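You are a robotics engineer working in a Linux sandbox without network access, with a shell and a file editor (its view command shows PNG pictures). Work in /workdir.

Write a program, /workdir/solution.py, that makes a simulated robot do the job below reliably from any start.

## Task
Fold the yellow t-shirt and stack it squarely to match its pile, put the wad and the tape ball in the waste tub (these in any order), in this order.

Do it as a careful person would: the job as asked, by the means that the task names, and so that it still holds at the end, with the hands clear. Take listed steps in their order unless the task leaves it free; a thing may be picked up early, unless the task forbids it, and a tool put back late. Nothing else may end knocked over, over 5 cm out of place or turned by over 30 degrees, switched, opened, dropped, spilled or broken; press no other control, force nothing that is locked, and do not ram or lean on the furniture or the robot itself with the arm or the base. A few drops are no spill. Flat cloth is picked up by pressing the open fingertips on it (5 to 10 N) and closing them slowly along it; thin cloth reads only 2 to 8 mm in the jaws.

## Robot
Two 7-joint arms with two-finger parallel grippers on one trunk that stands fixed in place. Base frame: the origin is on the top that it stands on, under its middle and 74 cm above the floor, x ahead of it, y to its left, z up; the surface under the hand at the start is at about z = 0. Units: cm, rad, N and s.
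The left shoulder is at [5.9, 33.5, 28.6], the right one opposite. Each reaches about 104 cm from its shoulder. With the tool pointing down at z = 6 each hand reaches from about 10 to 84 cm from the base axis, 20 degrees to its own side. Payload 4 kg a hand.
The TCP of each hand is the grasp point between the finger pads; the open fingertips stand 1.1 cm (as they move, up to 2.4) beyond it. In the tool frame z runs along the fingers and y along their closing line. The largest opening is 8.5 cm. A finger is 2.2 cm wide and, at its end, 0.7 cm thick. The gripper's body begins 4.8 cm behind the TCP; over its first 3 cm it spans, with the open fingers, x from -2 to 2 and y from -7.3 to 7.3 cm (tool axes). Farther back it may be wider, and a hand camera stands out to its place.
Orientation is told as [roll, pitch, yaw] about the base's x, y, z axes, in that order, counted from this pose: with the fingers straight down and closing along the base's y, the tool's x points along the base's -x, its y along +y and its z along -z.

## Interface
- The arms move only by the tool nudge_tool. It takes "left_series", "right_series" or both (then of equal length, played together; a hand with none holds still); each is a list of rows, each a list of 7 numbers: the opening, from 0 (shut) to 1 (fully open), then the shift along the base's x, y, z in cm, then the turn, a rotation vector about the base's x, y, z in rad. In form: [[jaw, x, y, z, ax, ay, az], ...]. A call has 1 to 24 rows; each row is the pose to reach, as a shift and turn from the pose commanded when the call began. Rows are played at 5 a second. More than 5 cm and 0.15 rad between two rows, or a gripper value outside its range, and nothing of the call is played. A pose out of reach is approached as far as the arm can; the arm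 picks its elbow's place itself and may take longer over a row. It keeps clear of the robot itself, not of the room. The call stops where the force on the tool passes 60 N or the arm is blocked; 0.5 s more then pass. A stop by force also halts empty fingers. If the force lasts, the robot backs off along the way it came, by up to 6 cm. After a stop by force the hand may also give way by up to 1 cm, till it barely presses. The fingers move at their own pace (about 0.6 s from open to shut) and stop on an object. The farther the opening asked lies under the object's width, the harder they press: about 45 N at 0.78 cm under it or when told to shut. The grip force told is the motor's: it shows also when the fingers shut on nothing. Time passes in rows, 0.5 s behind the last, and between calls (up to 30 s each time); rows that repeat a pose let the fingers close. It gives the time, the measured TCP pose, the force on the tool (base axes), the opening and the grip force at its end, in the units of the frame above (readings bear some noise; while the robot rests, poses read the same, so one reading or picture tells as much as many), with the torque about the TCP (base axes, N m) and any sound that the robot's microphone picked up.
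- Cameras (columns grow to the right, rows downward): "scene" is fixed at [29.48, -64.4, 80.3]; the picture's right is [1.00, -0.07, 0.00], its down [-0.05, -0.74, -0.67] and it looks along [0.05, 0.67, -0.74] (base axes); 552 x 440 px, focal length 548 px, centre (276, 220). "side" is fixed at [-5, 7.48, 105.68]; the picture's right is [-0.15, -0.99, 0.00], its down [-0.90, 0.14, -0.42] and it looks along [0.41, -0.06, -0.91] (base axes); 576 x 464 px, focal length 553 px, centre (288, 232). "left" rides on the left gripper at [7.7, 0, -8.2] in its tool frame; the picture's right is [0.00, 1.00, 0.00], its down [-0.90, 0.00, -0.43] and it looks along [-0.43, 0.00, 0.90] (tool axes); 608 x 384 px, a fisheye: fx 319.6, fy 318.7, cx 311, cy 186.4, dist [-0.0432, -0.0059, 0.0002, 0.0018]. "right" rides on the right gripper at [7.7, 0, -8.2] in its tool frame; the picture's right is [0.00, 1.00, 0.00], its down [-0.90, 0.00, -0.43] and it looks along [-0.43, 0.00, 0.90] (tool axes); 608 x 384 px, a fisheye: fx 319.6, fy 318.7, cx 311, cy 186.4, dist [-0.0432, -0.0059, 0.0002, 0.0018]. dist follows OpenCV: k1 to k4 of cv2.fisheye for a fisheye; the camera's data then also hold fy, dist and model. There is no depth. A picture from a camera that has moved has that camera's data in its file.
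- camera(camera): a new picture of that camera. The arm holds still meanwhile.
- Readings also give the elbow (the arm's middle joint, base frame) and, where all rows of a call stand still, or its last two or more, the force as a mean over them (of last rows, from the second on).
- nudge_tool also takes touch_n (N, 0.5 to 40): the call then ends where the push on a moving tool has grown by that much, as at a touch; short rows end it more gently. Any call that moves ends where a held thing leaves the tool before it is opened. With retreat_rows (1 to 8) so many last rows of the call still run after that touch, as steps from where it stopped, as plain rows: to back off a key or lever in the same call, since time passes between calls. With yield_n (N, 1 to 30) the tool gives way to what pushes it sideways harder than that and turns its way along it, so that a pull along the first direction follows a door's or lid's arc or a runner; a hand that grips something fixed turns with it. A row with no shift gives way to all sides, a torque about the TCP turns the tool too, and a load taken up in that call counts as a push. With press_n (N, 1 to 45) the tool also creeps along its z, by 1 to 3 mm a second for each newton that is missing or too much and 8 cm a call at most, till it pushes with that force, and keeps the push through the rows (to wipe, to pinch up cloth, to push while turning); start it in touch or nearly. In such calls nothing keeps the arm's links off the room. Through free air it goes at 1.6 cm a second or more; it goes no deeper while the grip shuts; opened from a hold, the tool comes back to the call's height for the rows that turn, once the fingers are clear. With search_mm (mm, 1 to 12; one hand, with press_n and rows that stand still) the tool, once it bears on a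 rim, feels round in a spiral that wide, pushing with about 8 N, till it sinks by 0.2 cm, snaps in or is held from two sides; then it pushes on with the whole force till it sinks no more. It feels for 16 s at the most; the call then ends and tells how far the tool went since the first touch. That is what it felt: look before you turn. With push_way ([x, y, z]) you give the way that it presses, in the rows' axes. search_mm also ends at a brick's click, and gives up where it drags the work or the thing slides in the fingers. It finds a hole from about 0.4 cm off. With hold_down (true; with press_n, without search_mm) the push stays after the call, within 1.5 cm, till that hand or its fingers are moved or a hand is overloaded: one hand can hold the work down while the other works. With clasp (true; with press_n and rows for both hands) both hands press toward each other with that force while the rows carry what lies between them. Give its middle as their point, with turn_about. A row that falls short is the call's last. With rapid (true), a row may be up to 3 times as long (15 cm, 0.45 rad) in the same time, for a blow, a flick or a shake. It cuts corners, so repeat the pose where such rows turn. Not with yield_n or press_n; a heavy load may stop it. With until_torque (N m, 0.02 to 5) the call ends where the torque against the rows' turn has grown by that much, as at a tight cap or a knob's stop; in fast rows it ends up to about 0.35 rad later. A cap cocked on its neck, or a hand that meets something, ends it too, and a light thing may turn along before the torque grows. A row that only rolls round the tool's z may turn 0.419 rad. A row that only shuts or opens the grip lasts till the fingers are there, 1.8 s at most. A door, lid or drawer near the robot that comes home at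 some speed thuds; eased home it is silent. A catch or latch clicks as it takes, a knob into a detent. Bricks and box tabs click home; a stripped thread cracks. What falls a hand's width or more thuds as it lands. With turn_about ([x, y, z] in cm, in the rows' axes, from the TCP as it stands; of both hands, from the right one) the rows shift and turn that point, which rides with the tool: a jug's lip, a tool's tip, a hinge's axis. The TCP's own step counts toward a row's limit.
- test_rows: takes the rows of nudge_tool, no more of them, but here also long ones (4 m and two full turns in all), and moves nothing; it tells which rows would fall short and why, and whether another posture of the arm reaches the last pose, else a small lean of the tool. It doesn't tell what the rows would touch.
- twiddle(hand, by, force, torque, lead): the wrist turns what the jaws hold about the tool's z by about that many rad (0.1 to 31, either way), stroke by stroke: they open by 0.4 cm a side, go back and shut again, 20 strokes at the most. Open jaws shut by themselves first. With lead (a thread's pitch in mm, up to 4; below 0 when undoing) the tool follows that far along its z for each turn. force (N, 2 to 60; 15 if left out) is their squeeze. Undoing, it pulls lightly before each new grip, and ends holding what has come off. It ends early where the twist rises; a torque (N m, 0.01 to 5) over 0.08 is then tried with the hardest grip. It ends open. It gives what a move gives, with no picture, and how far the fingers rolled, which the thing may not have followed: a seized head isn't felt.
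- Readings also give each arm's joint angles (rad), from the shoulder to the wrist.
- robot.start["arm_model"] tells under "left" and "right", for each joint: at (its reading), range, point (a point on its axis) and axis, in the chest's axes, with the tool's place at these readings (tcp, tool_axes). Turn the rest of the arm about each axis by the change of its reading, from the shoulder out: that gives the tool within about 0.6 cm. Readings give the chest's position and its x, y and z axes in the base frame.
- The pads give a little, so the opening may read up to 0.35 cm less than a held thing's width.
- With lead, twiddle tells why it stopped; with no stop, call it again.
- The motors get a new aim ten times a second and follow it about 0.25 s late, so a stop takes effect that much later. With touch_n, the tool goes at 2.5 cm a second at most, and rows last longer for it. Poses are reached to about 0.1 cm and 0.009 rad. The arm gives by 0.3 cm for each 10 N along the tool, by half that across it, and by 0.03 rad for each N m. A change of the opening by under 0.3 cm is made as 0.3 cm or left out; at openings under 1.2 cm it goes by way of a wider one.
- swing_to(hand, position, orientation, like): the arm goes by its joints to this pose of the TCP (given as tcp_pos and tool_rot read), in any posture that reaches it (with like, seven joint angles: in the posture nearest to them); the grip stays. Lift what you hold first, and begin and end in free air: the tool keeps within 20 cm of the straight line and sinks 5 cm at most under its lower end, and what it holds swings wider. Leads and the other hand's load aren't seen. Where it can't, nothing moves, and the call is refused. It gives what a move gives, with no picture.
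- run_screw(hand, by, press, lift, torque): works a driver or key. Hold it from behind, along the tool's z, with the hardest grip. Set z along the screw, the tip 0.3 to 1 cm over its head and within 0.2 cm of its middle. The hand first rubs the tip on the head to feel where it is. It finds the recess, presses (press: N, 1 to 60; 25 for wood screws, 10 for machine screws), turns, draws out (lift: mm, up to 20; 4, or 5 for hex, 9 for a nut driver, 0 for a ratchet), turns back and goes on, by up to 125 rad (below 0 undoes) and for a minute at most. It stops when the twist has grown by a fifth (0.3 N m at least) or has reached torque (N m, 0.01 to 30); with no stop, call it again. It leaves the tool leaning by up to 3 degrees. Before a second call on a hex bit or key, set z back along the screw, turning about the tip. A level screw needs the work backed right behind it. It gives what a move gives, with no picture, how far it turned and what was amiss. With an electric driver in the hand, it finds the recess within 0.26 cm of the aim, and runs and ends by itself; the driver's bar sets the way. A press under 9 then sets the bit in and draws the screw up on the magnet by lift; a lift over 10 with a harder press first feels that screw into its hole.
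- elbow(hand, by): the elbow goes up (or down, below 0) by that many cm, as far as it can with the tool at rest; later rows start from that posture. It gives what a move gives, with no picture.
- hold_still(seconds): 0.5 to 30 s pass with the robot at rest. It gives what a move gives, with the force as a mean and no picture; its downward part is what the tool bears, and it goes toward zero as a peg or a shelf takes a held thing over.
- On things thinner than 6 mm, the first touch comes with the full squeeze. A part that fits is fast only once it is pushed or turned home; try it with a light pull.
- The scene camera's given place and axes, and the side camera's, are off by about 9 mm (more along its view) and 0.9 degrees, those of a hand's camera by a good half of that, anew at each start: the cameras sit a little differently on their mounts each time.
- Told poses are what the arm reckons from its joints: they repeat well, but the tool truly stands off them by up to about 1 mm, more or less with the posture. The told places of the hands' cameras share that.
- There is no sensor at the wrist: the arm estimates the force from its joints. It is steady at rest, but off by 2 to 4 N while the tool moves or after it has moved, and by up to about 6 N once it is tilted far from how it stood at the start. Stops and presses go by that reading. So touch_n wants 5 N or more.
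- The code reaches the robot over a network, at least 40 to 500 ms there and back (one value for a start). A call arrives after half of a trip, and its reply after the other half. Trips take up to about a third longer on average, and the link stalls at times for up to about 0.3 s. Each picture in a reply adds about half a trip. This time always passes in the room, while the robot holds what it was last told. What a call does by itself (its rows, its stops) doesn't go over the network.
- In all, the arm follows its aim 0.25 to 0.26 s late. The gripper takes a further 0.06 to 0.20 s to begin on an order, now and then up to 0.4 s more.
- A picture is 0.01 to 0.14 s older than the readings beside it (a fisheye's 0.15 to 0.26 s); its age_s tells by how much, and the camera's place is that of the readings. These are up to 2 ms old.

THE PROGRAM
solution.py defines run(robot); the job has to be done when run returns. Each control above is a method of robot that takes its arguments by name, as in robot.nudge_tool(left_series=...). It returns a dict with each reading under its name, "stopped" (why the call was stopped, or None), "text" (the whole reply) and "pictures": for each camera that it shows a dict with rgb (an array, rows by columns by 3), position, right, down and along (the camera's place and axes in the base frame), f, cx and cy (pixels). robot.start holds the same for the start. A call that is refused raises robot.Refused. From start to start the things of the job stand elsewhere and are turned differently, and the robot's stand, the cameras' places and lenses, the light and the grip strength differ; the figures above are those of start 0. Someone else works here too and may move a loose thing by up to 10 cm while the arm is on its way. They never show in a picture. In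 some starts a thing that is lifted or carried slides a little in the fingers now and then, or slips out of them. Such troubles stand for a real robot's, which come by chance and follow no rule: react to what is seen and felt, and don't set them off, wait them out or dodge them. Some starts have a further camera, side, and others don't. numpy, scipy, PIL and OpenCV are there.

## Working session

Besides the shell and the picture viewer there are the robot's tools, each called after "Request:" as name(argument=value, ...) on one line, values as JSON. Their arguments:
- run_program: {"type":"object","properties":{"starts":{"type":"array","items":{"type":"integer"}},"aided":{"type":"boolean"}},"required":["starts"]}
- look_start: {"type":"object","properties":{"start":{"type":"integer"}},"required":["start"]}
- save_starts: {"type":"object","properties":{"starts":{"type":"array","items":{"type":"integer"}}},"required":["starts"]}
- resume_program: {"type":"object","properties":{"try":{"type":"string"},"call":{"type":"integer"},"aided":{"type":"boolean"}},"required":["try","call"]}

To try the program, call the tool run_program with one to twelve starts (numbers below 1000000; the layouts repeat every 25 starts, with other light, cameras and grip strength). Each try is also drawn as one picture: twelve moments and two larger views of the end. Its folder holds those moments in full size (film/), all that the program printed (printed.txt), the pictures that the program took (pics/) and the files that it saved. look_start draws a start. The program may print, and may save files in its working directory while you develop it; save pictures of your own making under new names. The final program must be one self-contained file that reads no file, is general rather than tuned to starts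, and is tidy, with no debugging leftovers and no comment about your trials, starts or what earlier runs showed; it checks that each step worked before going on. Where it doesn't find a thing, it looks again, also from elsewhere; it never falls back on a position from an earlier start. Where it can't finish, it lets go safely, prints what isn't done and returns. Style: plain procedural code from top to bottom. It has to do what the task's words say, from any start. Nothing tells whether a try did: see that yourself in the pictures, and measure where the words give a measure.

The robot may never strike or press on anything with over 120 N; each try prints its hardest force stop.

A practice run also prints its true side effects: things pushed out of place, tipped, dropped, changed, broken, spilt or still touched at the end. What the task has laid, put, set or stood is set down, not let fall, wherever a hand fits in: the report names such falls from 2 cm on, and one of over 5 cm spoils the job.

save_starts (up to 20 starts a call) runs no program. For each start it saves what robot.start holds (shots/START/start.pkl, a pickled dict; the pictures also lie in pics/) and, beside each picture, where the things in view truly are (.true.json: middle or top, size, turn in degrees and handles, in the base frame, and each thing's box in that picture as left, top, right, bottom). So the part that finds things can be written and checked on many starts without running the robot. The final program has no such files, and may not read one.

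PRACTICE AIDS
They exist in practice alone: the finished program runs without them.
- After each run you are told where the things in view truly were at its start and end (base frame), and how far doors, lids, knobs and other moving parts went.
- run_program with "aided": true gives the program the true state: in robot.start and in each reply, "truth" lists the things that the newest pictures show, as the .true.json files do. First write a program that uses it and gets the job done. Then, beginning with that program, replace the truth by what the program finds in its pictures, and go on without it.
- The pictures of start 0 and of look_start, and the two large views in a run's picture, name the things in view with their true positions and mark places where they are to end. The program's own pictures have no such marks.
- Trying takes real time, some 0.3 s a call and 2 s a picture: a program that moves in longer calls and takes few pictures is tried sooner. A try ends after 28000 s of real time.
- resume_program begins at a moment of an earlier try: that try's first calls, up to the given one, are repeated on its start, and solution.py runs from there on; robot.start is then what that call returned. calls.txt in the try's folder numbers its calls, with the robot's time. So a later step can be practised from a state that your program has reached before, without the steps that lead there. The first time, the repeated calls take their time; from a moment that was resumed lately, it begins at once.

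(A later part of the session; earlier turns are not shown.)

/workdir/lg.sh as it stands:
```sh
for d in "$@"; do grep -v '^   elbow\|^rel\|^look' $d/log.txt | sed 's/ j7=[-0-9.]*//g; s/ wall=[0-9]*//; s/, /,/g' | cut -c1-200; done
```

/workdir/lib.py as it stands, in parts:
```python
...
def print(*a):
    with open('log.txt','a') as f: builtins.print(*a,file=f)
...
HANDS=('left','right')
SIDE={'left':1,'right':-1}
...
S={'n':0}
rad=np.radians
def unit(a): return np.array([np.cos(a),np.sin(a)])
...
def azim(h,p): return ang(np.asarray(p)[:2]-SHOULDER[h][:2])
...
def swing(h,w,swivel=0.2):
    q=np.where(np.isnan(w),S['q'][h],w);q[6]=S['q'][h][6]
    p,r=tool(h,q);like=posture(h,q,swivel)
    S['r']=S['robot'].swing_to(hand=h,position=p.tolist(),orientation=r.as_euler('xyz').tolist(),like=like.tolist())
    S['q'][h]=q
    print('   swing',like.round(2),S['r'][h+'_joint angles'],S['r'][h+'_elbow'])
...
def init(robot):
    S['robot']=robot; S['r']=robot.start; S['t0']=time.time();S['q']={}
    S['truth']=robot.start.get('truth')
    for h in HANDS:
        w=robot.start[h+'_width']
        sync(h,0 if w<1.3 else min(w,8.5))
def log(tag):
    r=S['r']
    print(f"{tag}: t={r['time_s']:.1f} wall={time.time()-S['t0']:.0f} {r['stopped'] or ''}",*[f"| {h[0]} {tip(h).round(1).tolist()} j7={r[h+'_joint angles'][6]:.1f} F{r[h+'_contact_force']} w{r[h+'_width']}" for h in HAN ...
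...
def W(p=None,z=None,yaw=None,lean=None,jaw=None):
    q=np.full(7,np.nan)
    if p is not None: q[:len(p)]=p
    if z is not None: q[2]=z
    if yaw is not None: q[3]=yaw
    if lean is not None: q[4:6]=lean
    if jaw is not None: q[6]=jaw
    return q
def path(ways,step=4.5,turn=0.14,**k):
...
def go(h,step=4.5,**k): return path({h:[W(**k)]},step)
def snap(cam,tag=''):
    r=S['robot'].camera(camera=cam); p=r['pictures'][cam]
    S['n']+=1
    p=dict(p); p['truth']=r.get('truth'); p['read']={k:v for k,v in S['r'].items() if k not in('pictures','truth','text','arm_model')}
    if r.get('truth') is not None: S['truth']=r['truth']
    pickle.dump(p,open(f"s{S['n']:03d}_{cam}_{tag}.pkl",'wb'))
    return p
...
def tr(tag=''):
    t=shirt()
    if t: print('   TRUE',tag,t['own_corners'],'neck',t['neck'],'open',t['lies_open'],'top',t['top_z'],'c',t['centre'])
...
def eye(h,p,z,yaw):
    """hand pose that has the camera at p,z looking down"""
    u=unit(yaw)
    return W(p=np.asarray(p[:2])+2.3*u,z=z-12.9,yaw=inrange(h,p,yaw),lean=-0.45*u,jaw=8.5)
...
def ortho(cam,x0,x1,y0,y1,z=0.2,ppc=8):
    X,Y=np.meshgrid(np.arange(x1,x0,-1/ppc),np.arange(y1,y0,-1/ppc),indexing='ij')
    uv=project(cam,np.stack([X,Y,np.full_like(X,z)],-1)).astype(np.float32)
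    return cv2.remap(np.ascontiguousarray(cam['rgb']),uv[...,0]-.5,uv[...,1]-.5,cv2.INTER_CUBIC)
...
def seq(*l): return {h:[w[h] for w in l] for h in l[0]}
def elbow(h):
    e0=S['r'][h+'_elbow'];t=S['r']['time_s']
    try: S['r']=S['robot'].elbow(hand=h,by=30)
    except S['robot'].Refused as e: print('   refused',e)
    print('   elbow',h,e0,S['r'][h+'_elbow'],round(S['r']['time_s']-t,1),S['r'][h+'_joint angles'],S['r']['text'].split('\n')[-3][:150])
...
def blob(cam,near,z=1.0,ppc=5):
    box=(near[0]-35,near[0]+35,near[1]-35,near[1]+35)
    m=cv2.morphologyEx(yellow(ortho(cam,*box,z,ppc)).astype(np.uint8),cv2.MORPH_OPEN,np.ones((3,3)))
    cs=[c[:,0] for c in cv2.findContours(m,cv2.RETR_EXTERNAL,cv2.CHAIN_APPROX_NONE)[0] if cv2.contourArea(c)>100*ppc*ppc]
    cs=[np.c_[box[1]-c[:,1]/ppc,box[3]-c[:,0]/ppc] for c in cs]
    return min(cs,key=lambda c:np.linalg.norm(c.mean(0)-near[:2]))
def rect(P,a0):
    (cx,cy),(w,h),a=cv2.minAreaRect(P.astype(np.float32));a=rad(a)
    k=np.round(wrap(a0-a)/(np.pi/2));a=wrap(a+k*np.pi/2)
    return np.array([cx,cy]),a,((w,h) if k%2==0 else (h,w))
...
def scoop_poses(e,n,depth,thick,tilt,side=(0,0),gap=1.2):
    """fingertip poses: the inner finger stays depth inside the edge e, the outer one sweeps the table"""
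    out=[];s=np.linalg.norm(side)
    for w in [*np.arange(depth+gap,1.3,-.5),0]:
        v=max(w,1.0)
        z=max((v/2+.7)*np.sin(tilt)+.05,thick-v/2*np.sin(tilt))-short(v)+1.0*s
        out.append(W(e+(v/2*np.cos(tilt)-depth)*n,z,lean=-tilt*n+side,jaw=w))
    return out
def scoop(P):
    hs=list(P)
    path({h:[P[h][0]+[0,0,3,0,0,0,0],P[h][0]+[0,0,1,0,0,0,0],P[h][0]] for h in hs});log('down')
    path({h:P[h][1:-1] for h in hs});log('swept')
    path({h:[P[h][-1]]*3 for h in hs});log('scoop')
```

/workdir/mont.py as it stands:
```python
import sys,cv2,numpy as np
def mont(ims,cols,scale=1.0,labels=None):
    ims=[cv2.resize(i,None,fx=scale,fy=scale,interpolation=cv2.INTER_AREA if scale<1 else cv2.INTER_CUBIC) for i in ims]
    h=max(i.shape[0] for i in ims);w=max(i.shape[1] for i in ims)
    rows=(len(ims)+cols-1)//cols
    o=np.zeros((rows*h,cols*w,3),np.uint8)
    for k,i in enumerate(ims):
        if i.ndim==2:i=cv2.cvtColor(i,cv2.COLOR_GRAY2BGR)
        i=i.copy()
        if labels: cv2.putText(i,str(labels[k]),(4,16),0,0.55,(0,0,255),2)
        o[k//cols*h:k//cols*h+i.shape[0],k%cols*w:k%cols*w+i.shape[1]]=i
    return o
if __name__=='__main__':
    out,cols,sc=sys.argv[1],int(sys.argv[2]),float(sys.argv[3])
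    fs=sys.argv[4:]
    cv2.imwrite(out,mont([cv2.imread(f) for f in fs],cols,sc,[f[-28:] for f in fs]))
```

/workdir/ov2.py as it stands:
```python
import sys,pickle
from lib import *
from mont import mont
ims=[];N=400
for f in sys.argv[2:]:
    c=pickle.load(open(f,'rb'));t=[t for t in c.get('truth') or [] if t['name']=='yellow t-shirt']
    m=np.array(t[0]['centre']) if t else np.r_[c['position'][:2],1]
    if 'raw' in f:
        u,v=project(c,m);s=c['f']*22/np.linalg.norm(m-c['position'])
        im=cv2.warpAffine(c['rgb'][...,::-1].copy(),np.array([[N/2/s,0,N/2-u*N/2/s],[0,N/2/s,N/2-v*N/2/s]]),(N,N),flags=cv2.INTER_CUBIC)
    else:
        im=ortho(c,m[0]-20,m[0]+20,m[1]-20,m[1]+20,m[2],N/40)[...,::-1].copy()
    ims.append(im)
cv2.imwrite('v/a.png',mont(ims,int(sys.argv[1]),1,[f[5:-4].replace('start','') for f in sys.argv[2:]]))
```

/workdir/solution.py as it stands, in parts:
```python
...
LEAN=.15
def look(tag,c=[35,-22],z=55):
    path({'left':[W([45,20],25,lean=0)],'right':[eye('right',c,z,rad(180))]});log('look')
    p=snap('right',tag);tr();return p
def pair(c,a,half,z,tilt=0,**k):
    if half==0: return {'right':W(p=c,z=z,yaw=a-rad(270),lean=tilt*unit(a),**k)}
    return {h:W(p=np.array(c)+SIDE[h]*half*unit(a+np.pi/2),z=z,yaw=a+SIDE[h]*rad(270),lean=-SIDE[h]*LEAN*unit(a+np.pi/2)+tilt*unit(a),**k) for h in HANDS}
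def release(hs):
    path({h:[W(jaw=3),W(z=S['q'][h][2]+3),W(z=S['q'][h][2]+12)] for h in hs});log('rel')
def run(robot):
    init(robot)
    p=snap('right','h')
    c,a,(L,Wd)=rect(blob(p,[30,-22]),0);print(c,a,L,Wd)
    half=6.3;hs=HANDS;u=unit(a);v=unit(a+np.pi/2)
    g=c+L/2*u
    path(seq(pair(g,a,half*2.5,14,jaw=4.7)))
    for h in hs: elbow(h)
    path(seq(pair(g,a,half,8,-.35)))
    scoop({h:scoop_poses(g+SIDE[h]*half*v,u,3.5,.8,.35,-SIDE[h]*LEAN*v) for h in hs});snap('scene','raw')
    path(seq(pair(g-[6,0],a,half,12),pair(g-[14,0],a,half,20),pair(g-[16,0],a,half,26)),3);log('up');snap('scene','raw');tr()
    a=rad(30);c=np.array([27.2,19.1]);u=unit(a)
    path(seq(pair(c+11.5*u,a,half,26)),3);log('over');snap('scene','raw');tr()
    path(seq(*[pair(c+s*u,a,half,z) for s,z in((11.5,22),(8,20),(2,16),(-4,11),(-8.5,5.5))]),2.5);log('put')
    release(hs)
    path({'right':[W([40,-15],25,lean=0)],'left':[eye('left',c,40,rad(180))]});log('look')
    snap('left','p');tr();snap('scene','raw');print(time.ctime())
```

```bash
cd /workdir && ./lg.sh runs/015_start3; python ov2.py 5 runs/015_start3/s00[2-6]*
```

```text
[ 29.20203781 -22.75706291] 0.03569891707607731 21.16507911682129 18.202678680419922
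down: t=156.8  | l [38.2,-16.1,0.9] F[1.2,-0.6,0.0] w4.8 | r [38.7,-28.7,0.9] F[-1.1,1.7,-0.7] w4.69
swept: t=158.6  | l [37.0,-16.2,0.8] F[0.4,-1.5,1.6] w1.72 | r [37.3,-28.7,0.8] F[0.3,0.8,1.8] w1.67
scoop: t=160.2  | l [36.4,-16.2,0.9] F[0.0,-1.6,4.3] w0.84 | r [36.9,-28.8,0.9] F[-0.8,1.5,5.9] w0.88
up: t=163.8  | l [23.6,-16.0,25.8] F[-0.9,-0.8,-1.2] w0.77 | r [24.0,-28.7,25.8] F[-1.0,0.1,-0.9] w0.79
   TRUE  [[22.1,-19.9,8.2],[21.9,-26.7,8.9],[23.4,-26.3,18.4],[23.2,-18.1,18.1]] neck [24.5,-21.9,6.4] open 0.09 top 28.1 c [23.3,-22.7,18.3]
over: t=168.7  | l [34.0,30.3,26.0] F[-0.1,-0.8,0.2] w0.77 | r [40.4,19.3,26.0] F[-0.9,1.7,-1.4] w0.79
   TRUE  [[34.3,26.3,8.3],[37.3,20.6,9.1],[38.7,21.4,18.6],[34.6,28.2,18.2]] neck [37.5,25.6,6.5] open 0.09 top 28.4 c [36.8,24.3,18.5]
   ! left hand out of reach,approached as far as the arm can: row 14 (row 14: the arm would meet the other arm; short by 1.2 cm and 0.017 rad)
   ! short
put: t=174.5  | l [17.3,20.7,6.5] F[0.1,-2.5,1.7] w0.77 | r [23.0,9.4,5.6] F[1.2,2.7,2.1] w0.79
   ! left hand out of reach,approached as far as the arm can: row 3 (row 3: the arm would meet the other arm; short by 0.4 cm and 0.0 rad)
   ! short
   TRUE  [[32.1,26.6,4.7],[35.3,17.8,5.6],[28.5,14.6,5.8],[24.1,23.2,5.3]] neck [35.3,24.8,4.3] open 0.27 top 7.8 c [25.7,18.4,5.6]
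Thu Dec 24 02:42:31 2026
```

View /workdir/v/a.png

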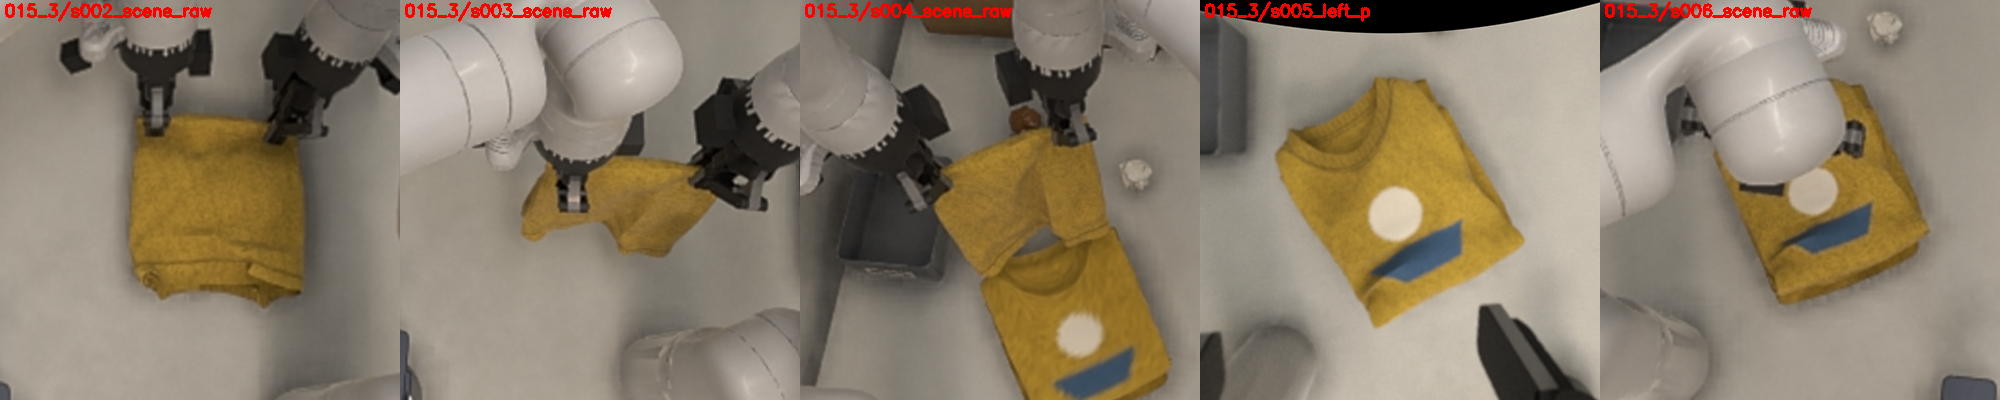

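```bash
cd /workdir && ls runs/015_start3/film; cat > t3.py <<'E'
import sys
from lib import *
from mont import mont
ims=[]
for f in sys.argv[1:]:
    c=pickle.load(open(f,'rb'))
    T=[t for t in c['truth'] if t['name']=='folded yellow t-shirt' and t['centre'][2]>2]
    x,y,a=(*T[0]['centre'][:2],rad(T[0]['yaw']+90)) if T else (27.2,19.1,rad(30))
    im=ortho(c,x-17,x+17,y-17,y+17,5.5,16)[...,::-1].copy()
    P=[np.array([x,y])+s*11.45*unit(a)+t*9.45*unit(a+np.pi/2) for s,t in((1,1),(1,-1),(-1,-1),(-1,1))]
    cv2.polylines(im,[np.int32([[(y+17-p[1])*16,(x+17-p[0])*16] for p in P])],True,(0,0,255))
    ims.append(im)
    for t in c['truth']:
        if t['name']=='yellow t-shirt' and len(sys.argv)==2: builtins.print(t)
cv2.imwrite('v/a.png',mont(ims,3))
E
python t3.py runs/015_start3/s005*
```

```text
00_123s.png
01_129s.png
02_139s.png
03_148s.png
04_157s.png
05_160s.png
06_160s.png
07_164s.png
08_169s.png
09_180s.png
10_180s.png
11_180s.png
{'name': 'yellow t-shirt', 'centre': [25.7, 18.4, 5.6], 'corners': [[22.4, 5.9, 5.6], [38.9, 17.9, 4.6], [30.8, 31.2, 5.9], [13.9, 20.7, 6.5]], 'top_z': 7.8, 'own_corners': [[32.1, 26.6, 4.7], [35.3, 17.8, 5.6], [28.5, 14.6, 5.8], [24.1, 23.2, 5.3]], 'lies_open': 0.27, 'neck': [35.3, 24.8, 4.3]}
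```

View /workdir/v/a.png

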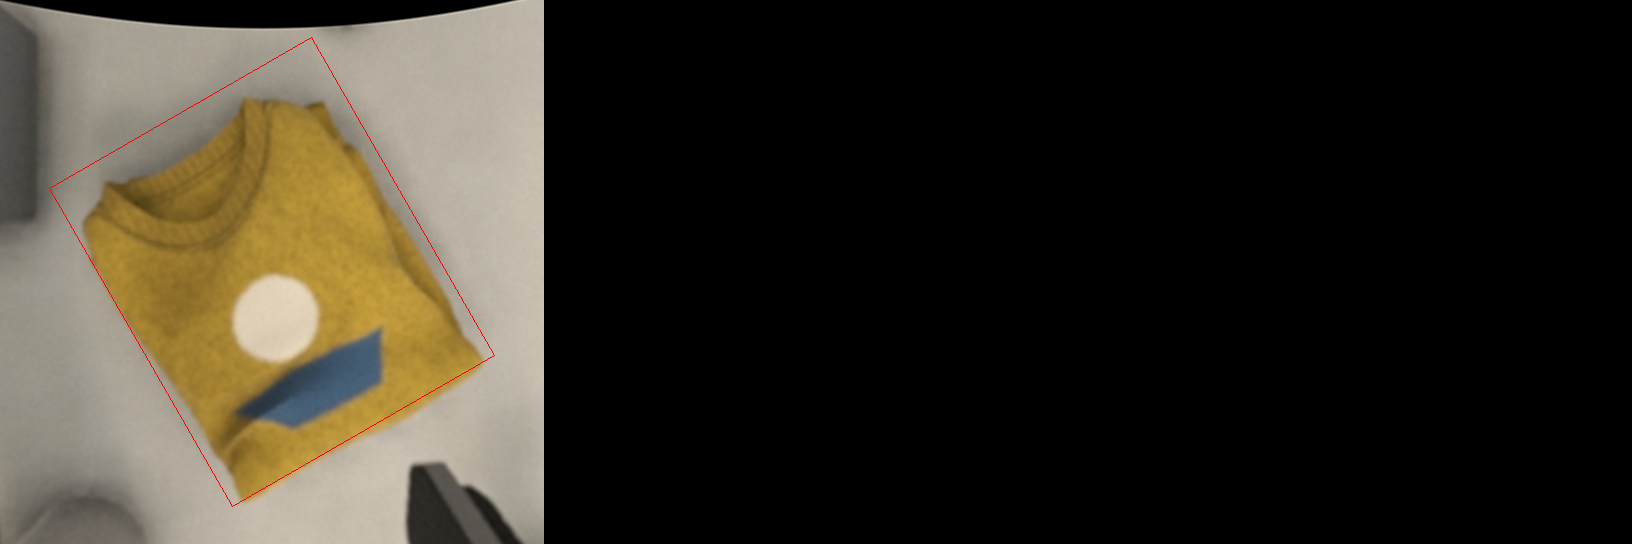

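```bash
cd /workdir && python - <<'E'
s=open('solution.py').read()
i=s.index('def run')
s=s[:i]+'''def run(robot):
    init(robot);print(time.ctime())
    hs=HANDS;u=unit(0);v=unit(np.pi/2);g=np.array([61.8,-22.2]);half=6.3
    path(seq(pair(g,0,16,14,jaw=3.4)))
    for h in HANDS: elbow(h)
    path(seq(pair(g,0,half,8)))
    scoop({h:scoop_poses(g+SIDE[h]*half*v,u,2.2,.3,.12,-SIDE[h]*LEAN*v) for h in hs})
    path(seq(*[pair([x,-22.5],0,6.3,z) for x,z in((56,7),(50,13),(43,16),(36,13.5),(30,8),(26.5,3.5))]),3);log('half')
    release(HANDS);p=look('h',[32,-22],40)
    c,a,(L,Wd)=rect(blob(p,[30,-22]),0);print(c,a,L,Wd)
    half=6.8;u=unit(a);v=unit(a+np.pi/2)
    g=c+L/2*u
    path(seq(pair(g,a,half*2.5,14,jaw=4.4)))
    for h in hs: elbow(h)
    path(seq(pair(g,a,half,8,-.35)))
    scoop({h:scoop_poses(g+SIDE[h]*half*v,u,3.2,.8,.35,-SIDE[h]*LEAN*v) for h in hs})
    half=7
    path(seq(pair(g-[6,0],a,half,12),pair(g-[14,0],a,half,21),pair(g-[16,0],a,half,28)),3);log('up')
    a=rad(30);c=np.array([27.2,19.1]);u=unit(a);v=unit(a+np.pi/2);d=9
    path(seq(pair(c+(11.5+d)*u,a,half,29)),3);log('over');snap('scene','raw');tr()
    path(seq(*[pair(c+(s+d)*u,a,half,z) for s,z in((11.5,22),(8,20),(2,16),(-4,11),(-8.5,5.5))]),2.5);log('put')
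    path({h:[W(jaw=3),W(S['q'][h][:2]-2*u,7),W(z=16)] for h in hs})
    path({'right':[W([40,-15],25,lean=0)],'left':[eye('left',c+6*u,44,rad(180))]});log('look')
    p=snap('left','p');tr()
    g=c+(d-11.7)*u
    path({'left':[W([30,45],30,lean=0)],'right':[W(g,14,a-rad(270),0,4)]});elbow('right')
    scoop({'right':[w+[0,0,4.4,0,0,0,0] for w in scoop_poses(g,-u,2.8,.4,.25,.2*v)]});snap('scene','raw')
    q=S['q']['right'][:2].copy()
    path({'right':[W(q-u,5.8),W(q-(d-.5)*u,5.8),W(z=5.3)]},1.5);log('drag')
    path({'right':[W(jaw=2.5),W(q-(d+1.5)*u,7),W(z=16)]})
    path({'right':[W([40,-15],25,lean=0)],'left':[eye('left',c+3*u,40,rad(180))]});log('look')
    snap('left','p');tr()
    go('left',p=[30,45],z=30,lean=0);snap('scene','raw');print(time.ctime())
'''
open('solution.py','w').write(s)
E
```

```text
(no output)
```

Request:
resume_program(try="011_start3", call=40, aided=true)

```text
start 3: the program ran to its end; ended at 191 s after 37 calls; force stops 0; side effects: none; picture: runs/016_start3/film.png
truly, at the start (base frame, cm): yellow t-shirt middle [43.6, -28.7, 3.2], its own corners (two of the hem, then the upper outer ends) [[35.9, -30.6, 0.1], [42.9, -28.5, 0.1], [50.2, -37.6, 0.1], [36.8, -22.2, 0.1]], the middle of its top edge [52.3, -29.5, 0.5], 20% lying open; wad middle [47.8, 14.3, 1.8], turned 6.0 degrees; waste tub top [38.0, 42.7, 0.4], turned -90.0 degrees; tape ball middle [53.4, 29.9, 1.7], turned 92.0 degrees; waste tub middle [38.0, 42.7, 3.0], turned -90.0 degrees; folded yellow t-shirt middle [27.2, 19.1, 3.1], turned -60.0 degrees; returned parcel middle [72.6, -18.0, 3.8], turned -89.0 degrees; folded yellow t-shirt middle [26.8, 18.9, 1.0], turned -62.0 degrees; returned parcel middle [72.6, 37.0, 5.0],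 turned -88.0 degrees; returned parcel middle [72.6, 10.0, 3.0], turned -91.0 degrees
truly, at the end (base frame, cm): yellow t-shirt middle [27.4, 19.2, 5.5], its own corners (two of the hem, then the upper outer ends) [[31.8, 25.7, 4.7], [34.4, 19.0, 5.0], [32.4, 17.1, 6.7], [27.7, 25.9, 5.6]], the middle of its top edge [37.4, 25.7, 2.2], 28% lying open; wad middle [47.8, 14.3, 1.8], turned 6.0 degrees; waste tub top [38.0, 42.7, 0.4], turned -90.0 degrees; tape ball middle [53.4, 29.9, 1.7], turned 92.0 degrees; folded yellow t-shirt middle [27.2, 19.1, 3.1], turned -60.0 degrees; folded yellow t-shirt middle [26.8, 18.9, 1.0], turned -62.0 degrees; waste tub middle [38.0, 42.7, 3.0], turned -90.0 degrees; returned parcel middle [73.5, -17.9, 3.8], turned -87.0 degrees
```

```bash
cd /workdir && ./lg.sh runs/016_start3; python ov2.py 3 runs/016_start3/s00[1-6]*
```

```text
Thu Dec 24 02:43:58 2026
down: t=132.5  | l [61.3,-15.9,0.5] F[-1.5,-1.7,3.2] w3.28 | r [61.4,-28.5,0.5] F[-2.4,0.5,3.7] w3.37
swept: t=133.9  | l [60.6,-15.8,0.5] F[2.2,-0.1,3.8] w1.36 | r [60.5,-28.5,0.5] F[3.0,2.2,4.7] w1.36
scoop: t=135.2  | l [60.1,-15.9,0.5] F[1.6,-0.5,5.1] w0.44 | r [60.1,-28.4,0.5] F[1.4,0.7,6.3] w0.48
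half: t=139.4  | l [26.2,-16.2,3.1] F[-0.2,-0.4,-0.4] w0.44 | r [26.3,-28.8,3.2] F[0.6,0.4,0.1] w0.4
   TRUE  [[23.3,-21.1,1.9],[25.5,-26.9,2.3],[30.8,-26.6,1.4],[29.8,-18.5,1.7]] neck [19.1,-24.0,0.2] open 0.28 top 4.7 c [31.8,-22.9,1.4]
[ 29.91503906 -22.63106155] 0.11425428794106374 23.843521118164062 17.87286949157715
down: t=153.8  | l [39.8,-14.6,1.0] F[0.3,-1.1,-0.2] w4.44 | r [41.4,-28.2,1.0] F[-0.4,0.4,1.0] w4.44
swept: t=155.6  | l [38.6,-14.9,0.8] F[0.3,-1.5,3.1] w1.43 | r [40.0,-28.3,0.8] F[0.5,0.2,2.2] w1.28
scoop: t=157.3  | l [38.1,-14.9,0.9] F[0.2,-1.4,3.3] w0.79 | r [39.8,-28.3,0.9] F[-1.9,-0.3,4.8] w0.84
up: t=161.0  | l [25.0,-14.2,27.8] F[-0.4,-2.3,-0.8] w0.77 | r [26.6,-28.3,27.8] F[-0.4,2.4,-1.4] w0.77
over: t=166.2  | l [41.5,35.4,29.0] F[0.2,-1.2,-0.2] w0.77 | r [48.4,23.3,29.0] F[0.3,1.4,0.5] w0.77
   TRUE  [[42.1,30.2,13.5],[44.0,24.7,14.7],[46.3,25.2,18.8],[42.3,32.5,18.1]] neck [46.7,29.6,6.7] open 0.08 top 31.7 c [44.9,28.7,20.7]
put: t=169.9  | l [24.2,25.4,5.6] F[1.8,-0.2,5.3] w0.77 | r [31.2,13.3,5.7] F[0.2,2.8,1.3] w0.77
   ! the left upper arm leant on something,up to 65 N
   ! hardest press of base,trunk or arm so far: 60 N
   ! stops so far: 1
   ! stopped in row 13 (left hand): the arm was blocked (upper arm on something outside); the commanded pose is now the measured one
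   ! short
   TRUE  [[37.2,27.9,1.7],[40.1,21.2,3.4],[39.1,20.3,6.2],[34.8,29.2,4.9]] neck [44.5,28.3,0.2] open 0.27 top 7.8 c [34.1,22.5,5.0]
   ! the left upper arm leant on something,up to 60 N
   ! hardest press of base,trunk or arm so far: 60 N
   ! stops so far: 2
   ! stopped in row 2 (left hand): the arm was blocked (upper arm on something outside); the commanded pose is now the measured one
   ! short
   ! the left upper arm leant on something,up to 14 N
   ! hardest press of base,trunk or arm so far: 60 N
   ! stops so far: 2
down: t=180.2  | l [27.6,23.9,26.2] F[-1.2,-1.6,-0.2] w8.51 | r [25.6,18.1,5.2] F[0.4,0.6,0.6] w3.96
   ! the left upper arm leant on something,up to 11 N
   ! hardest press of base,trunk or arm so far: 60 N
   ! stops so far: 2
swept: t=181.8  | l [27.6,23.9,26.2] F[-1.2,-1.7,-0.1] w8.51 | r [26.6,18.8,5.1] F[-0.3,-0.8,-0.4] w1.43
   ! the left upper arm leant on something,up to 11 N
   ! hardest press of base,trunk or arm so far: 60 N
   ! stops so far: 2
scoop: t=183.0  | l [27.6,23.9,26.2] F[-1.3,-1.6,-0.2] w8.51 | r [26.9,18.9,5.1] F[-0.9,-1.2,1.1] w0.44
   ! the left upper arm leant on something,up to 12 N
   ! hardest press of base,trunk or arm so far: 60 N
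   ! stops so far: 2
drag: t=185.2  | l [27.6,23.9,26.2] F[-1.2,-1.7,-0.2] w8.51 | r [19.5,14.7,5.2] F[0.8,-0.3,2.3] w0.44
   ! the left upper arm leant on something,up to 13 N
   ! hardest press of base,trunk or arm so far: 60 N
   ! stops so far: 2
   ! the left upper arm leant on something,up to 14 N
   ! hardest press of base,trunk or arm so far: 60 N
   ! stops so far: 2
   TRUE  [[31.8,25.7,4.7],[34.4,19.0,5.0],[32.4,17.1,6.7],[27.7,25.9,5.6]] neck [37.4,25.7,2.2] open 0.28 top 7.7 c [27.4,19.2,5.5]
   ! the left upper arm leant on something,up to 45 N
   ! hardest press of base,trunk or arm so far: 60 N
   ! stops so far: 3
   ! stopped in row 2 (left hand): the arm was blocked (upper arm on something outside); the commanded pose is now the measured one
   ! short
Thu Dec 24 02:48:05 2026
```

View /workdir/v/a.png

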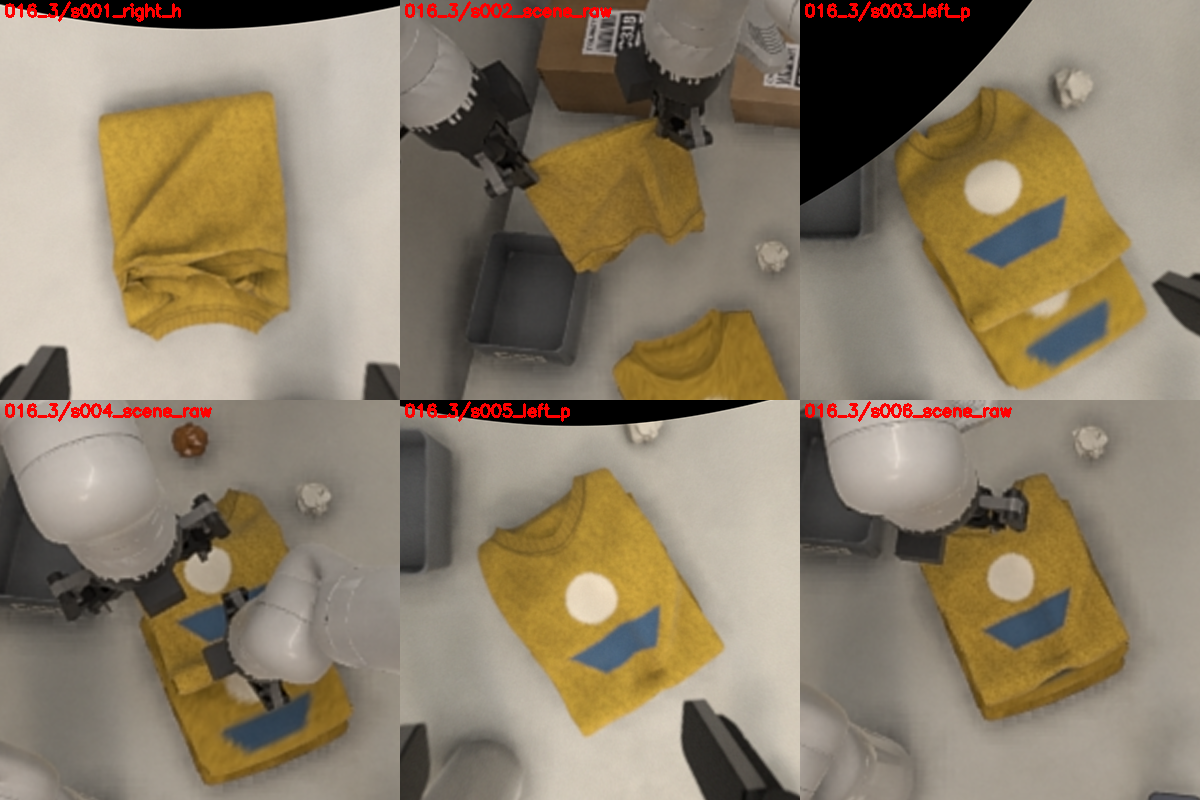

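```bash
cd /workdir && sed -i 's/mont(ims,3)/mont(ims,min(3,len(ims)))/' t3.py && python t3.py runs/016_start3/s005* && python - <<'E'
import pickle,cv2,glob,numpy as np
for f in sorted(glob.glob('/workdir/runs/016_start3/s00[2356]*')):
    r=pickle.load(open(f,'rb'))['read'];print(f[-20:],r['left_elbow'],r['left_joint angles'],r['left_tcp_pos'])
a=cv2.imread('v/a.png');b=cv2.imread('runs/016_start3/film.png')[600:,:640]
cv2.imwrite('v/a.png',np.hstack([a,cv2.resize(b,(870,544))]))
s=pickle.load(open('shots/3/start.pkl','rb'))
for h in ('left','right'):
    m=s['arm_model'][h]
    print(h,m)
E
```

```text
{'name': 'yellow t-shirt', 'centre': [27.4, 19.2, 5.5], 'corners': [[23.3, 6.6, 5.9], [41.9, 18.5, 3.4], [33.4, 32.5, 3.5], [14.5, 20.8, 5.6]], 'top_z': 7.7, 'own_corners': [[31.8, 25.7, 4.7], [34.4, 19.0, 5.0], [32.4, 17.1, 6.7], [27.7, 25.9, 5.6]], 'lies_open': 0.28, 'neck': [37.4, 25.7, 2.2]}
3/s002_scene_raw.pkl [10.2, 30.09, 70.4] [0.778, 0.105, 1.096, 1.792, -0.25, 1.276, -1.712] [41.29, 35.71, 31.38]
art3/s003_left_p.pkl [9.11, 46.02, 68.51] [1.745, -0.333, 0.826, 2.121, 0.403, 1.285, -1.742] [27.4, 22.79, 28.44]
art3/s005_left_p.pkl [11.4, 44.3, 68.69] [1.958, -0.314, 0.836, 2.094, 0.478, 1.346, -1.285] [27.03, 20.26, 29.5]
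3/s006_scene_raw.pkl [11.81, 46.19, 68.11] [1.932, -0.361, 0.853, 2.096, 0.485, 1.386, -1.239] [27.34, 22.48, 29.65]
left {'at': [-0.62919, 0.42935, -1.11596, 1.50151, 0.38642, 1.45054, 2.64592], 'range': [[-3.05433, 3.05433], [-2.19911, 2.19911], [-3.05433, 3.05433], [0.03491, 2.53073], [-3.05433, 3.05433], [-2.04204, 2.04204], [-3.05433, 3.05433]], 'point': [[6.0, 33.0, -12.83], [5.68, 33.43, 0.0], [12.39, 39.1, 19.13], [19.21, 43.73, 38.5], [37.15, 33.33, 36.25], [46.39, 28.3, 34.98], [46.39, 28.29, 18.23]], 'axis': [[0.0, 0.0, -1.0], [-0.5885, 0.8085, 0.0], [0.3366, 0.245, 0.9092], [0.4019, 0.8358, -0.374], [0.8728, -0.4732, -0.1195], [0.4766, 0.8791, 0.0002], [0.0004, 0.0, -1.0]], 'slides': [False, False, False, False, False, False, False], 'tcp': [46.39, 28.29, 4.03], 'tool_axes': [[-1.0, 0.0012, -0.0004], [0.0012, 1.0, 0.0], [0.0004, 0.0, -1.0]]}
right {'at': [-0.02635, 0.36495, -0.67858, 1.56521, 0.2351, 1.29451, 2.45638], 'range': [[-3.05433, 3.05433], [-2.19911, 2.19911], [-3.05433, 3.05433], [0.03491, 2.53073], [-3.05433, 3.05433], [-2.04204, 2.04204], [-3.05433, 3.05433]], 'point': [[6.0, -33.0, -12.83], [5.99, -33.54, 0.0], [13.47, -34.37, 19.66], [20.62, -34.06, 39.45], [35.79, -20.88, 33.91], [43.68, -14.42, 31.03], [43.68, -14.41, 14.28]], 'axis': [[0.0, 0.0, 1.0], [0.0263, 0.9997, 0.0], [-0.3567, 0.0094, -0.9342], [-0.5657, 0.7937, 0.224], [-0.7455, -0.6082, 0.2725], [-0.6322, 0.7748, -0.0001], [-0.0003, -0.0001, 1.0]], 'slides': [False, False, False, False, False, False, False], 'tcp': [43.68, -14.41, 0.08], 'tool_axes': [[-1.0, 0.0008, -0.0003], [0.0008, 1.0, 0.0001], [0.0003, 0.0001, -1.0]]}
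```

View /workdir/v/a.png

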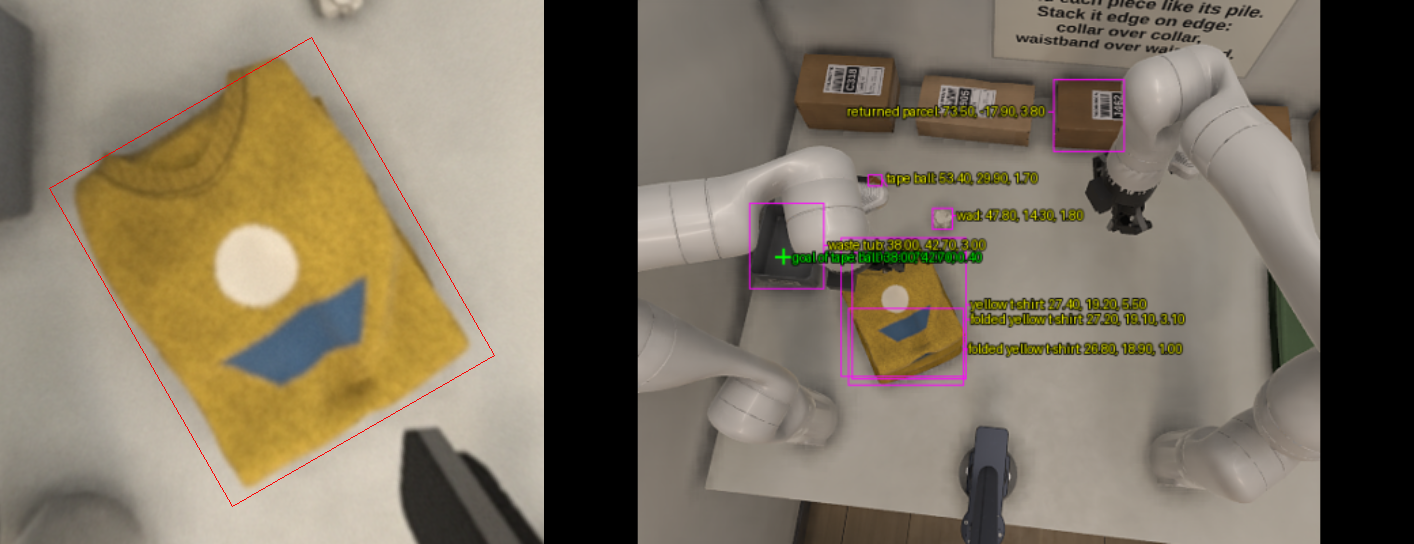

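```bash
cd /workdir && cp solution.py exp_stack.py && cat > solution.py <<'E'
import sys,os
sys.path.insert(0,'/workdir')
from lib import *
def run(robot):
    init(robot);D=[]
    class Rec:
        def __getattr__(s,n):
            f=getattr(robot,n)
            if n=='Refused':return f
            def g(**k):
                t=time.time();r=f(**k);D.append((n,k,{a:b for a,b in r.items() if a!='pictures'},time.time()-t));return r
            return g
    S['robot']=R=Rec()
    D.append(('start',{},{a:b for a,b in robot.start.items() if a!='pictures'},0))
    r=R.test_rows(left_series=[[1,0,-10,0,0,0,0],[1,0,-40,0,0,0,0],[1,90,0,0,0,0,0],[1,0,0,0,0,0,0]],right_series=[[1,0,0,0,0,0,0]]*4);print(r)
    r=R.test_rows(left_series=[[1,0,-5,0,0,0,0]]);print(r)
    path({'right':[W(yaw=rad(-200))],'left':[W(yaw=rad(200))]})
    rng=np.random.default_rng(0)
    for i in range(24):
        w={}
        for h in HANDS:
            p=np.array([rng.uniform(25,55),SIDE[h]*rng.uniform(14,36)])
            w[h]=[W(p,rng.uniform(20,36),azim(h,p)+SIDE[h]*rad(rng.uniform(150,300)),rng.normal(0,.12,2))]
        path(w)
        if i%4==3:
            if i%8==3:
                for h in HANDS: elbow(h)
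            else:
                for h in HANDS: swing(h,W(),0);log('sw')
    pickle.dump(D,open('D.pkl','wb'))
E
```

```text
(no output)
```

Request:
run_program(starts=[1], aided=true)

```text
start 1: the program crashed; ended at 36 s after 15 calls; force stops 0; side effects: none; picture: runs/017_start1/film.png
truly, at the start (base frame, cm): yellow t-shirt middle [34.8, 1.6, 3.2], its own corners (two of the hem, then the upper outer ends) [[26.8, 1.8, 0.1], [34.1, 2.0, 0.1], [38.8, -8.7, 0.1], [30.0, 9.7, 0.1]], the middle of its top edge [42.9, -1.4, 0.5], 20% lying open; wad middle [57.2, 33.8, 1.8], turned -113.0 degrees; waste tub top [38.0, 72.7, 0.4], turned -90.0 degrees; tape ball middle [62.6, 46.0, 1.7], turned 3.0 degrees; folded yellow t-shirt middle [19.6, 51.5, 3.1], turned -81.0 degrees; folded yellow t-shirt middle [19.6, 52.4, 1.0], turned -83.0 degrees; waste tub middle [38.0, 72.7, 3.0], turned -90.0 degrees; green shorts middle [30.1, -34.2, 4.0], its own corners (two of the hem, then the upper outer ends) [[35.7, -52.6, 3.3], [37.3, -50.8, 4.2], [45.3, -39.5, 3.3], [45.3, -40.5, 4.3]], the middle of its top edge [46.1, -21.5, 4.9], 33% lying open; returned parcel middle [72.6, 12.0, 3.8], turned -89.0 degrees
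truly, at the end (base frame, cm): yellow t-shirt middle [34.8, 1.6, 3.2], its own corners (two of the hem, then the upper outer ends) [[26.8, 1.8, 0.1], [34.1, 2.0, 0.1], [38.8, -8.7, 0.1], [30.0, 9.7, 0.1]], the middle of its top edge [42.9, -1.4, 0.5], 20% lying open; wad middle [57.2, 33.8, 1.8], turned -113.0 degrees; waste tub top [38.0, 72.7, 0.4], turned -90.0 degrees; tape ball middle [62.6, 46.0, 1.7], turned 3.0 degrees; returned parcel middle [72.6, -42.0, 5.5], turned -91.0 degrees; folded green shorts middle [32.4, -36.9, 2.4], turned -89.0 degrees; green shorts middle [30.1, -34.2, 4.0], its own corners (two of the hem, then the upper outer ends) [[35.7, -52.6, 3.3], [37.3, -50.8, 4.2], [45.3, -39.5, 3.3], [45.3, -40.5, 4.3]], the middle of its top edge [46.1, -21.5, 4.9], 33% lying open; folded green shorts middle [30.5, -37.2, 0.8], turned -91.0 degrees; returned parcel middle [72.6, -15.0, 2.8], turned -88.0 degrees; folded yellow t-shirt middle [19.6, 51.5, 3.1], turned -81.0 degrees; folded yellow t-shirt middle [19.6, 52.4, 1.0], turned -83.0 degrees
Traceback (most recent call last):
  File "solution.py", line 29, in run
    for h in HANDS: swing(h,W(),0);log('sw')
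                    ~~~~~^^^^^^^^^
  File "/workdir/lib.py", line 42, in swing
    S['r']=S['robot'].swing_to(hand=h,position=p.tolist(),orientation=r.as_euler('xyz').tolist(),like=like.tolist())
           ~~~~~~~~~~~~~~~~~~~^^^^^^^^^^^^^^^^^^^^^^^^^^^^^^^^^^^^^^^^^^^^^^^^^^^^^^^^^^^^^^^^^^^^^^^^^^^^^^^^^^^^^^
  File "solution.py", line 11, in g
    t=time.time();r=f(**k);D.append((n,k,{a:b for a,b in r.items() if a!='pictures'},time.time()-t));return r
                    ~^^^^^
Refused: it found no way there; nothing moved
```

```bash
cd /workdir && cut -c1-900 runs/017_start1/log.txt
```

```text
{'stopped': None, 'text': 'left hand would fall short: row 3, 4 (row 3: joint 1, 6 at its end (1 is at the shoulder); short by 46.9 cm and 0.0 rad; another posture of the arm reaches the last pose)', 'left hand would fall short': 'row 3, 4 (row 3: joint 1, 6 at its end (1 is at the shoulder); short by 46.9 cm and 0.0 rad; another posture of the arm reaches the last pose)', 'truth': [{'name': 'yellow t-shirt', 'centre': [34.8, 1.6, 3.2], 'corners': [[38.5, -10.6, 0.8], [44.3, -3.7, 0.2], [28.6, 12.1, 0.4], [25.2, 7.5, 0.4]], 'top_z': 11.1, 'own_corners': [[26.8, 1.8, 0.1], [34.1, 2.0, 0.1], [38.8, -8.7, 0.1], [30.0, 9.7, 0.1]], 'lies_open': 0.2, 'neck': [42.9, -1.4, 0.5]}, {'name': 'wad', 'centre': [57.2, 33.8, 1.8], 'size': [4.3, 4.2, 3.6], 'yaw': -113.0, 'tilt': 0, 'foot_top_z': [0.0, 3.6]}, {'name': 'waste tub', 'top': [38.0, 72.7, 0.4], 'size': [11.0, 14.0], 'yaw': -90.0}, {'name': 't
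{'stopped': None, 'text': 'every row is in reach', 'every row is in reach': '', 'truth': [{'name': 'yellow t-shirt', 'centre': [34.8, 1.6, 3.2], 'corners': [[38.5, -10.6, 0.8], [44.3, -3.7, 0.2], [28.6, 12.1, 0.4], [25.2, 7.5, 0.4]], 'top_z': 11.1, 'own_corners': [[26.8, 1.8, 0.1], [34.1, 2.0, 0.1], [38.8, -8.7, 0.1], [30.0, 9.7, 0.1]], 'lies_open': 0.2, 'neck': [42.9, -1.4, 0.5]}, {'name': 'wad', 'centre': [57.2, 33.8, 1.8], 'size': [4.3, 4.2, 3.6], 'yaw': -113.0, 'tilt': 0, 'foot_top_z': [0.0, 3.6]}, {'name': 'waste tub', 'top': [38.0, 72.7, 0.4], 'size': [11.0, 14.0], 'yaw': -90.0}, {'name': 'tape ball', 'centre': [62.6, 46.0, 1.7], 'size': [4.4, 4.6, 3.5], 'yaw': 3.0, 'tilt': 0, 'foot_top_z': [0.0, 3.5]}, {'name': 'folded yellow t-shirt', 'centre': [19.6, 51.5, 3.1], 'size': [18.9, 22.9, 2.1], 'yaw': -81.0, 'tilt': 0, 'foot_top_z': [2.1, 4.2]}, {'name': 'folded yellow t-shirt', 'cent
   elbow left [14.81, 37.2, 69.51] [14.91, 37.2, 69.48] 1.1 [-0.372, 0.244, -0.667, 1.45, 0.281, 1.698, -0.716] right_elbow: [8.1, -30.61, 70.49]
   elbow right [8.1, -30.61, 70.49] [8.1, -30.61, 70.49] 1.0 [1.127, 0.061, 1.086, 1.95, -0.337, 0.995, -1.388] right hand out of reach, approached as far as the arm can: row 1
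```

```bash
cd /workdir && python - <<'E'
s=open('solution.py').read()
s=s.replace("""                for h in HANDS: swing(h,W(),0);log('sw')""","""                for h in HANDS:
                    try: log('b');print(S['r'][h+'_joint angles'],S['r'][h+'_elbow']);swing(h,W(),0);log('sw')
                    except robot.Refused as e: print(e)""")
i=s.index("    r=R.test_rows");j=s.index("    path({'right':[W(yaw")
s=s[:i]+"""    d=pos('right')-pos('left');print(d)
    L=[[1,*map(float,d+[0,y,0]),0,0,0] for y in (24,20,18,16,14,12,10,5)]
    print(R.test_rows(left_series=L)['text'])
    print(R.test_rows(left_series=L,right_series=[[1,0,0,0,0,0,0]]*8)['text'])
    print(R.test_rows(left_series=L,right_series=[[1,0,-6,0,0,0,0]]*8)['text'])
"""+s[j:]
open('solution.py','w').write(s)
E
```

```text
(no output)
```

Request:
run_program(starts=[1], aided=true)

```text
start 1: the program ran to its end; ended at 115 s after 41 calls; force stops 0; side effects: none; picture: runs/018_start1/film.png
truly, at the start (base frame, cm): yellow t-shirt middle [34.8, 1.6, 3.2], its own corners (two of the hem, then the upper outer ends) [[26.8, 1.8, 0.1], [34.1, 2.0, 0.1], [38.8, -8.7, 0.1], [30.0, 9.7, 0.1]], the middle of its top edge [42.9, -1.4, 0.5], 20% lying open; wad middle [57.2, 33.8, 1.8], turned -113.0 degrees; waste tub top [38.0, 72.7, 0.4], turned -90.0 degrees; tape ball middle [62.6, 46.0, 1.7], turned 3.0 degrees; folded yellow t-shirt middle [19.6, 51.5, 3.1], turned -81.0 degrees; folded yellow t-shirt middle [19.6, 52.4, 1.0], turned -83.0 degrees; waste tub middle [38.0, 72.7, 3.0], turned -90.0 degrees; green shorts middle [30.1, -34.2, 4.0], its own corners (two of the hem, then the upper outer ends) [[35.7, -52.6, 3.3], [37.3, -50.8, 4.2], [45.3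, -39.5, 3.3], [45.3, -40.5, 4.3]], the middle of its top edge [46.1, -21.5, 4.9], 33% lying open; returned parcel middle [72.6, 12.0, 3.8], turned -89.0 degrees
truly, at the end (base frame, cm): yellow t-shirt middle [34.8, 1.6, 3.2], its own corners (two of the hem, then the upper outer ends) [[26.8, 1.8, 0.1], [34.1, 2.0, 0.1], [38.8, -8.7, 0.1], [30.0, 9.7, 0.1]], the middle of its top edge [42.9, -1.4, 0.5], 20% lying open; wad middle [57.2, 33.8, 1.8], turned -113.0 degrees; waste tub top [38.0, 72.7, 0.4], turned -90.0 degrees; tape ball middle [62.6, 46.0, 1.7], turned 3.0 degrees; green shorts middle [30.1, -34.2, 4.0], its own corners (two of the hem, then the upper outer ends) [[35.7, -52.6, 3.3], [37.3, -50.8, 4.2], [45.3, -39.5, 3.3], [45.3, -40.5, 4.3]], the middle of its top edge [46.1, -21.5, 4.9], 33% lying open; folded green shorts middle [32.4, -36.9, 2.4], turned -89.0 degrees; returned parcel middle [72.6, 40.0, 3.0], turned -91.0 degrees; returned parcel middle [72.6, -42.0, 5.5], turned -91.0 degrees; folded green shorts middle [30.5, -37.2, 0.8], turned -91.0 degrees; returned parcel middle [72.6, -15.0, 2.8], turned -88.0 degrees; returned parcel middle [72.6, 12.0, 3.8], turned -89.0 degrees; returned parcel middle [72.6, 67.0, 5.0], turned -88.0 degrees
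```

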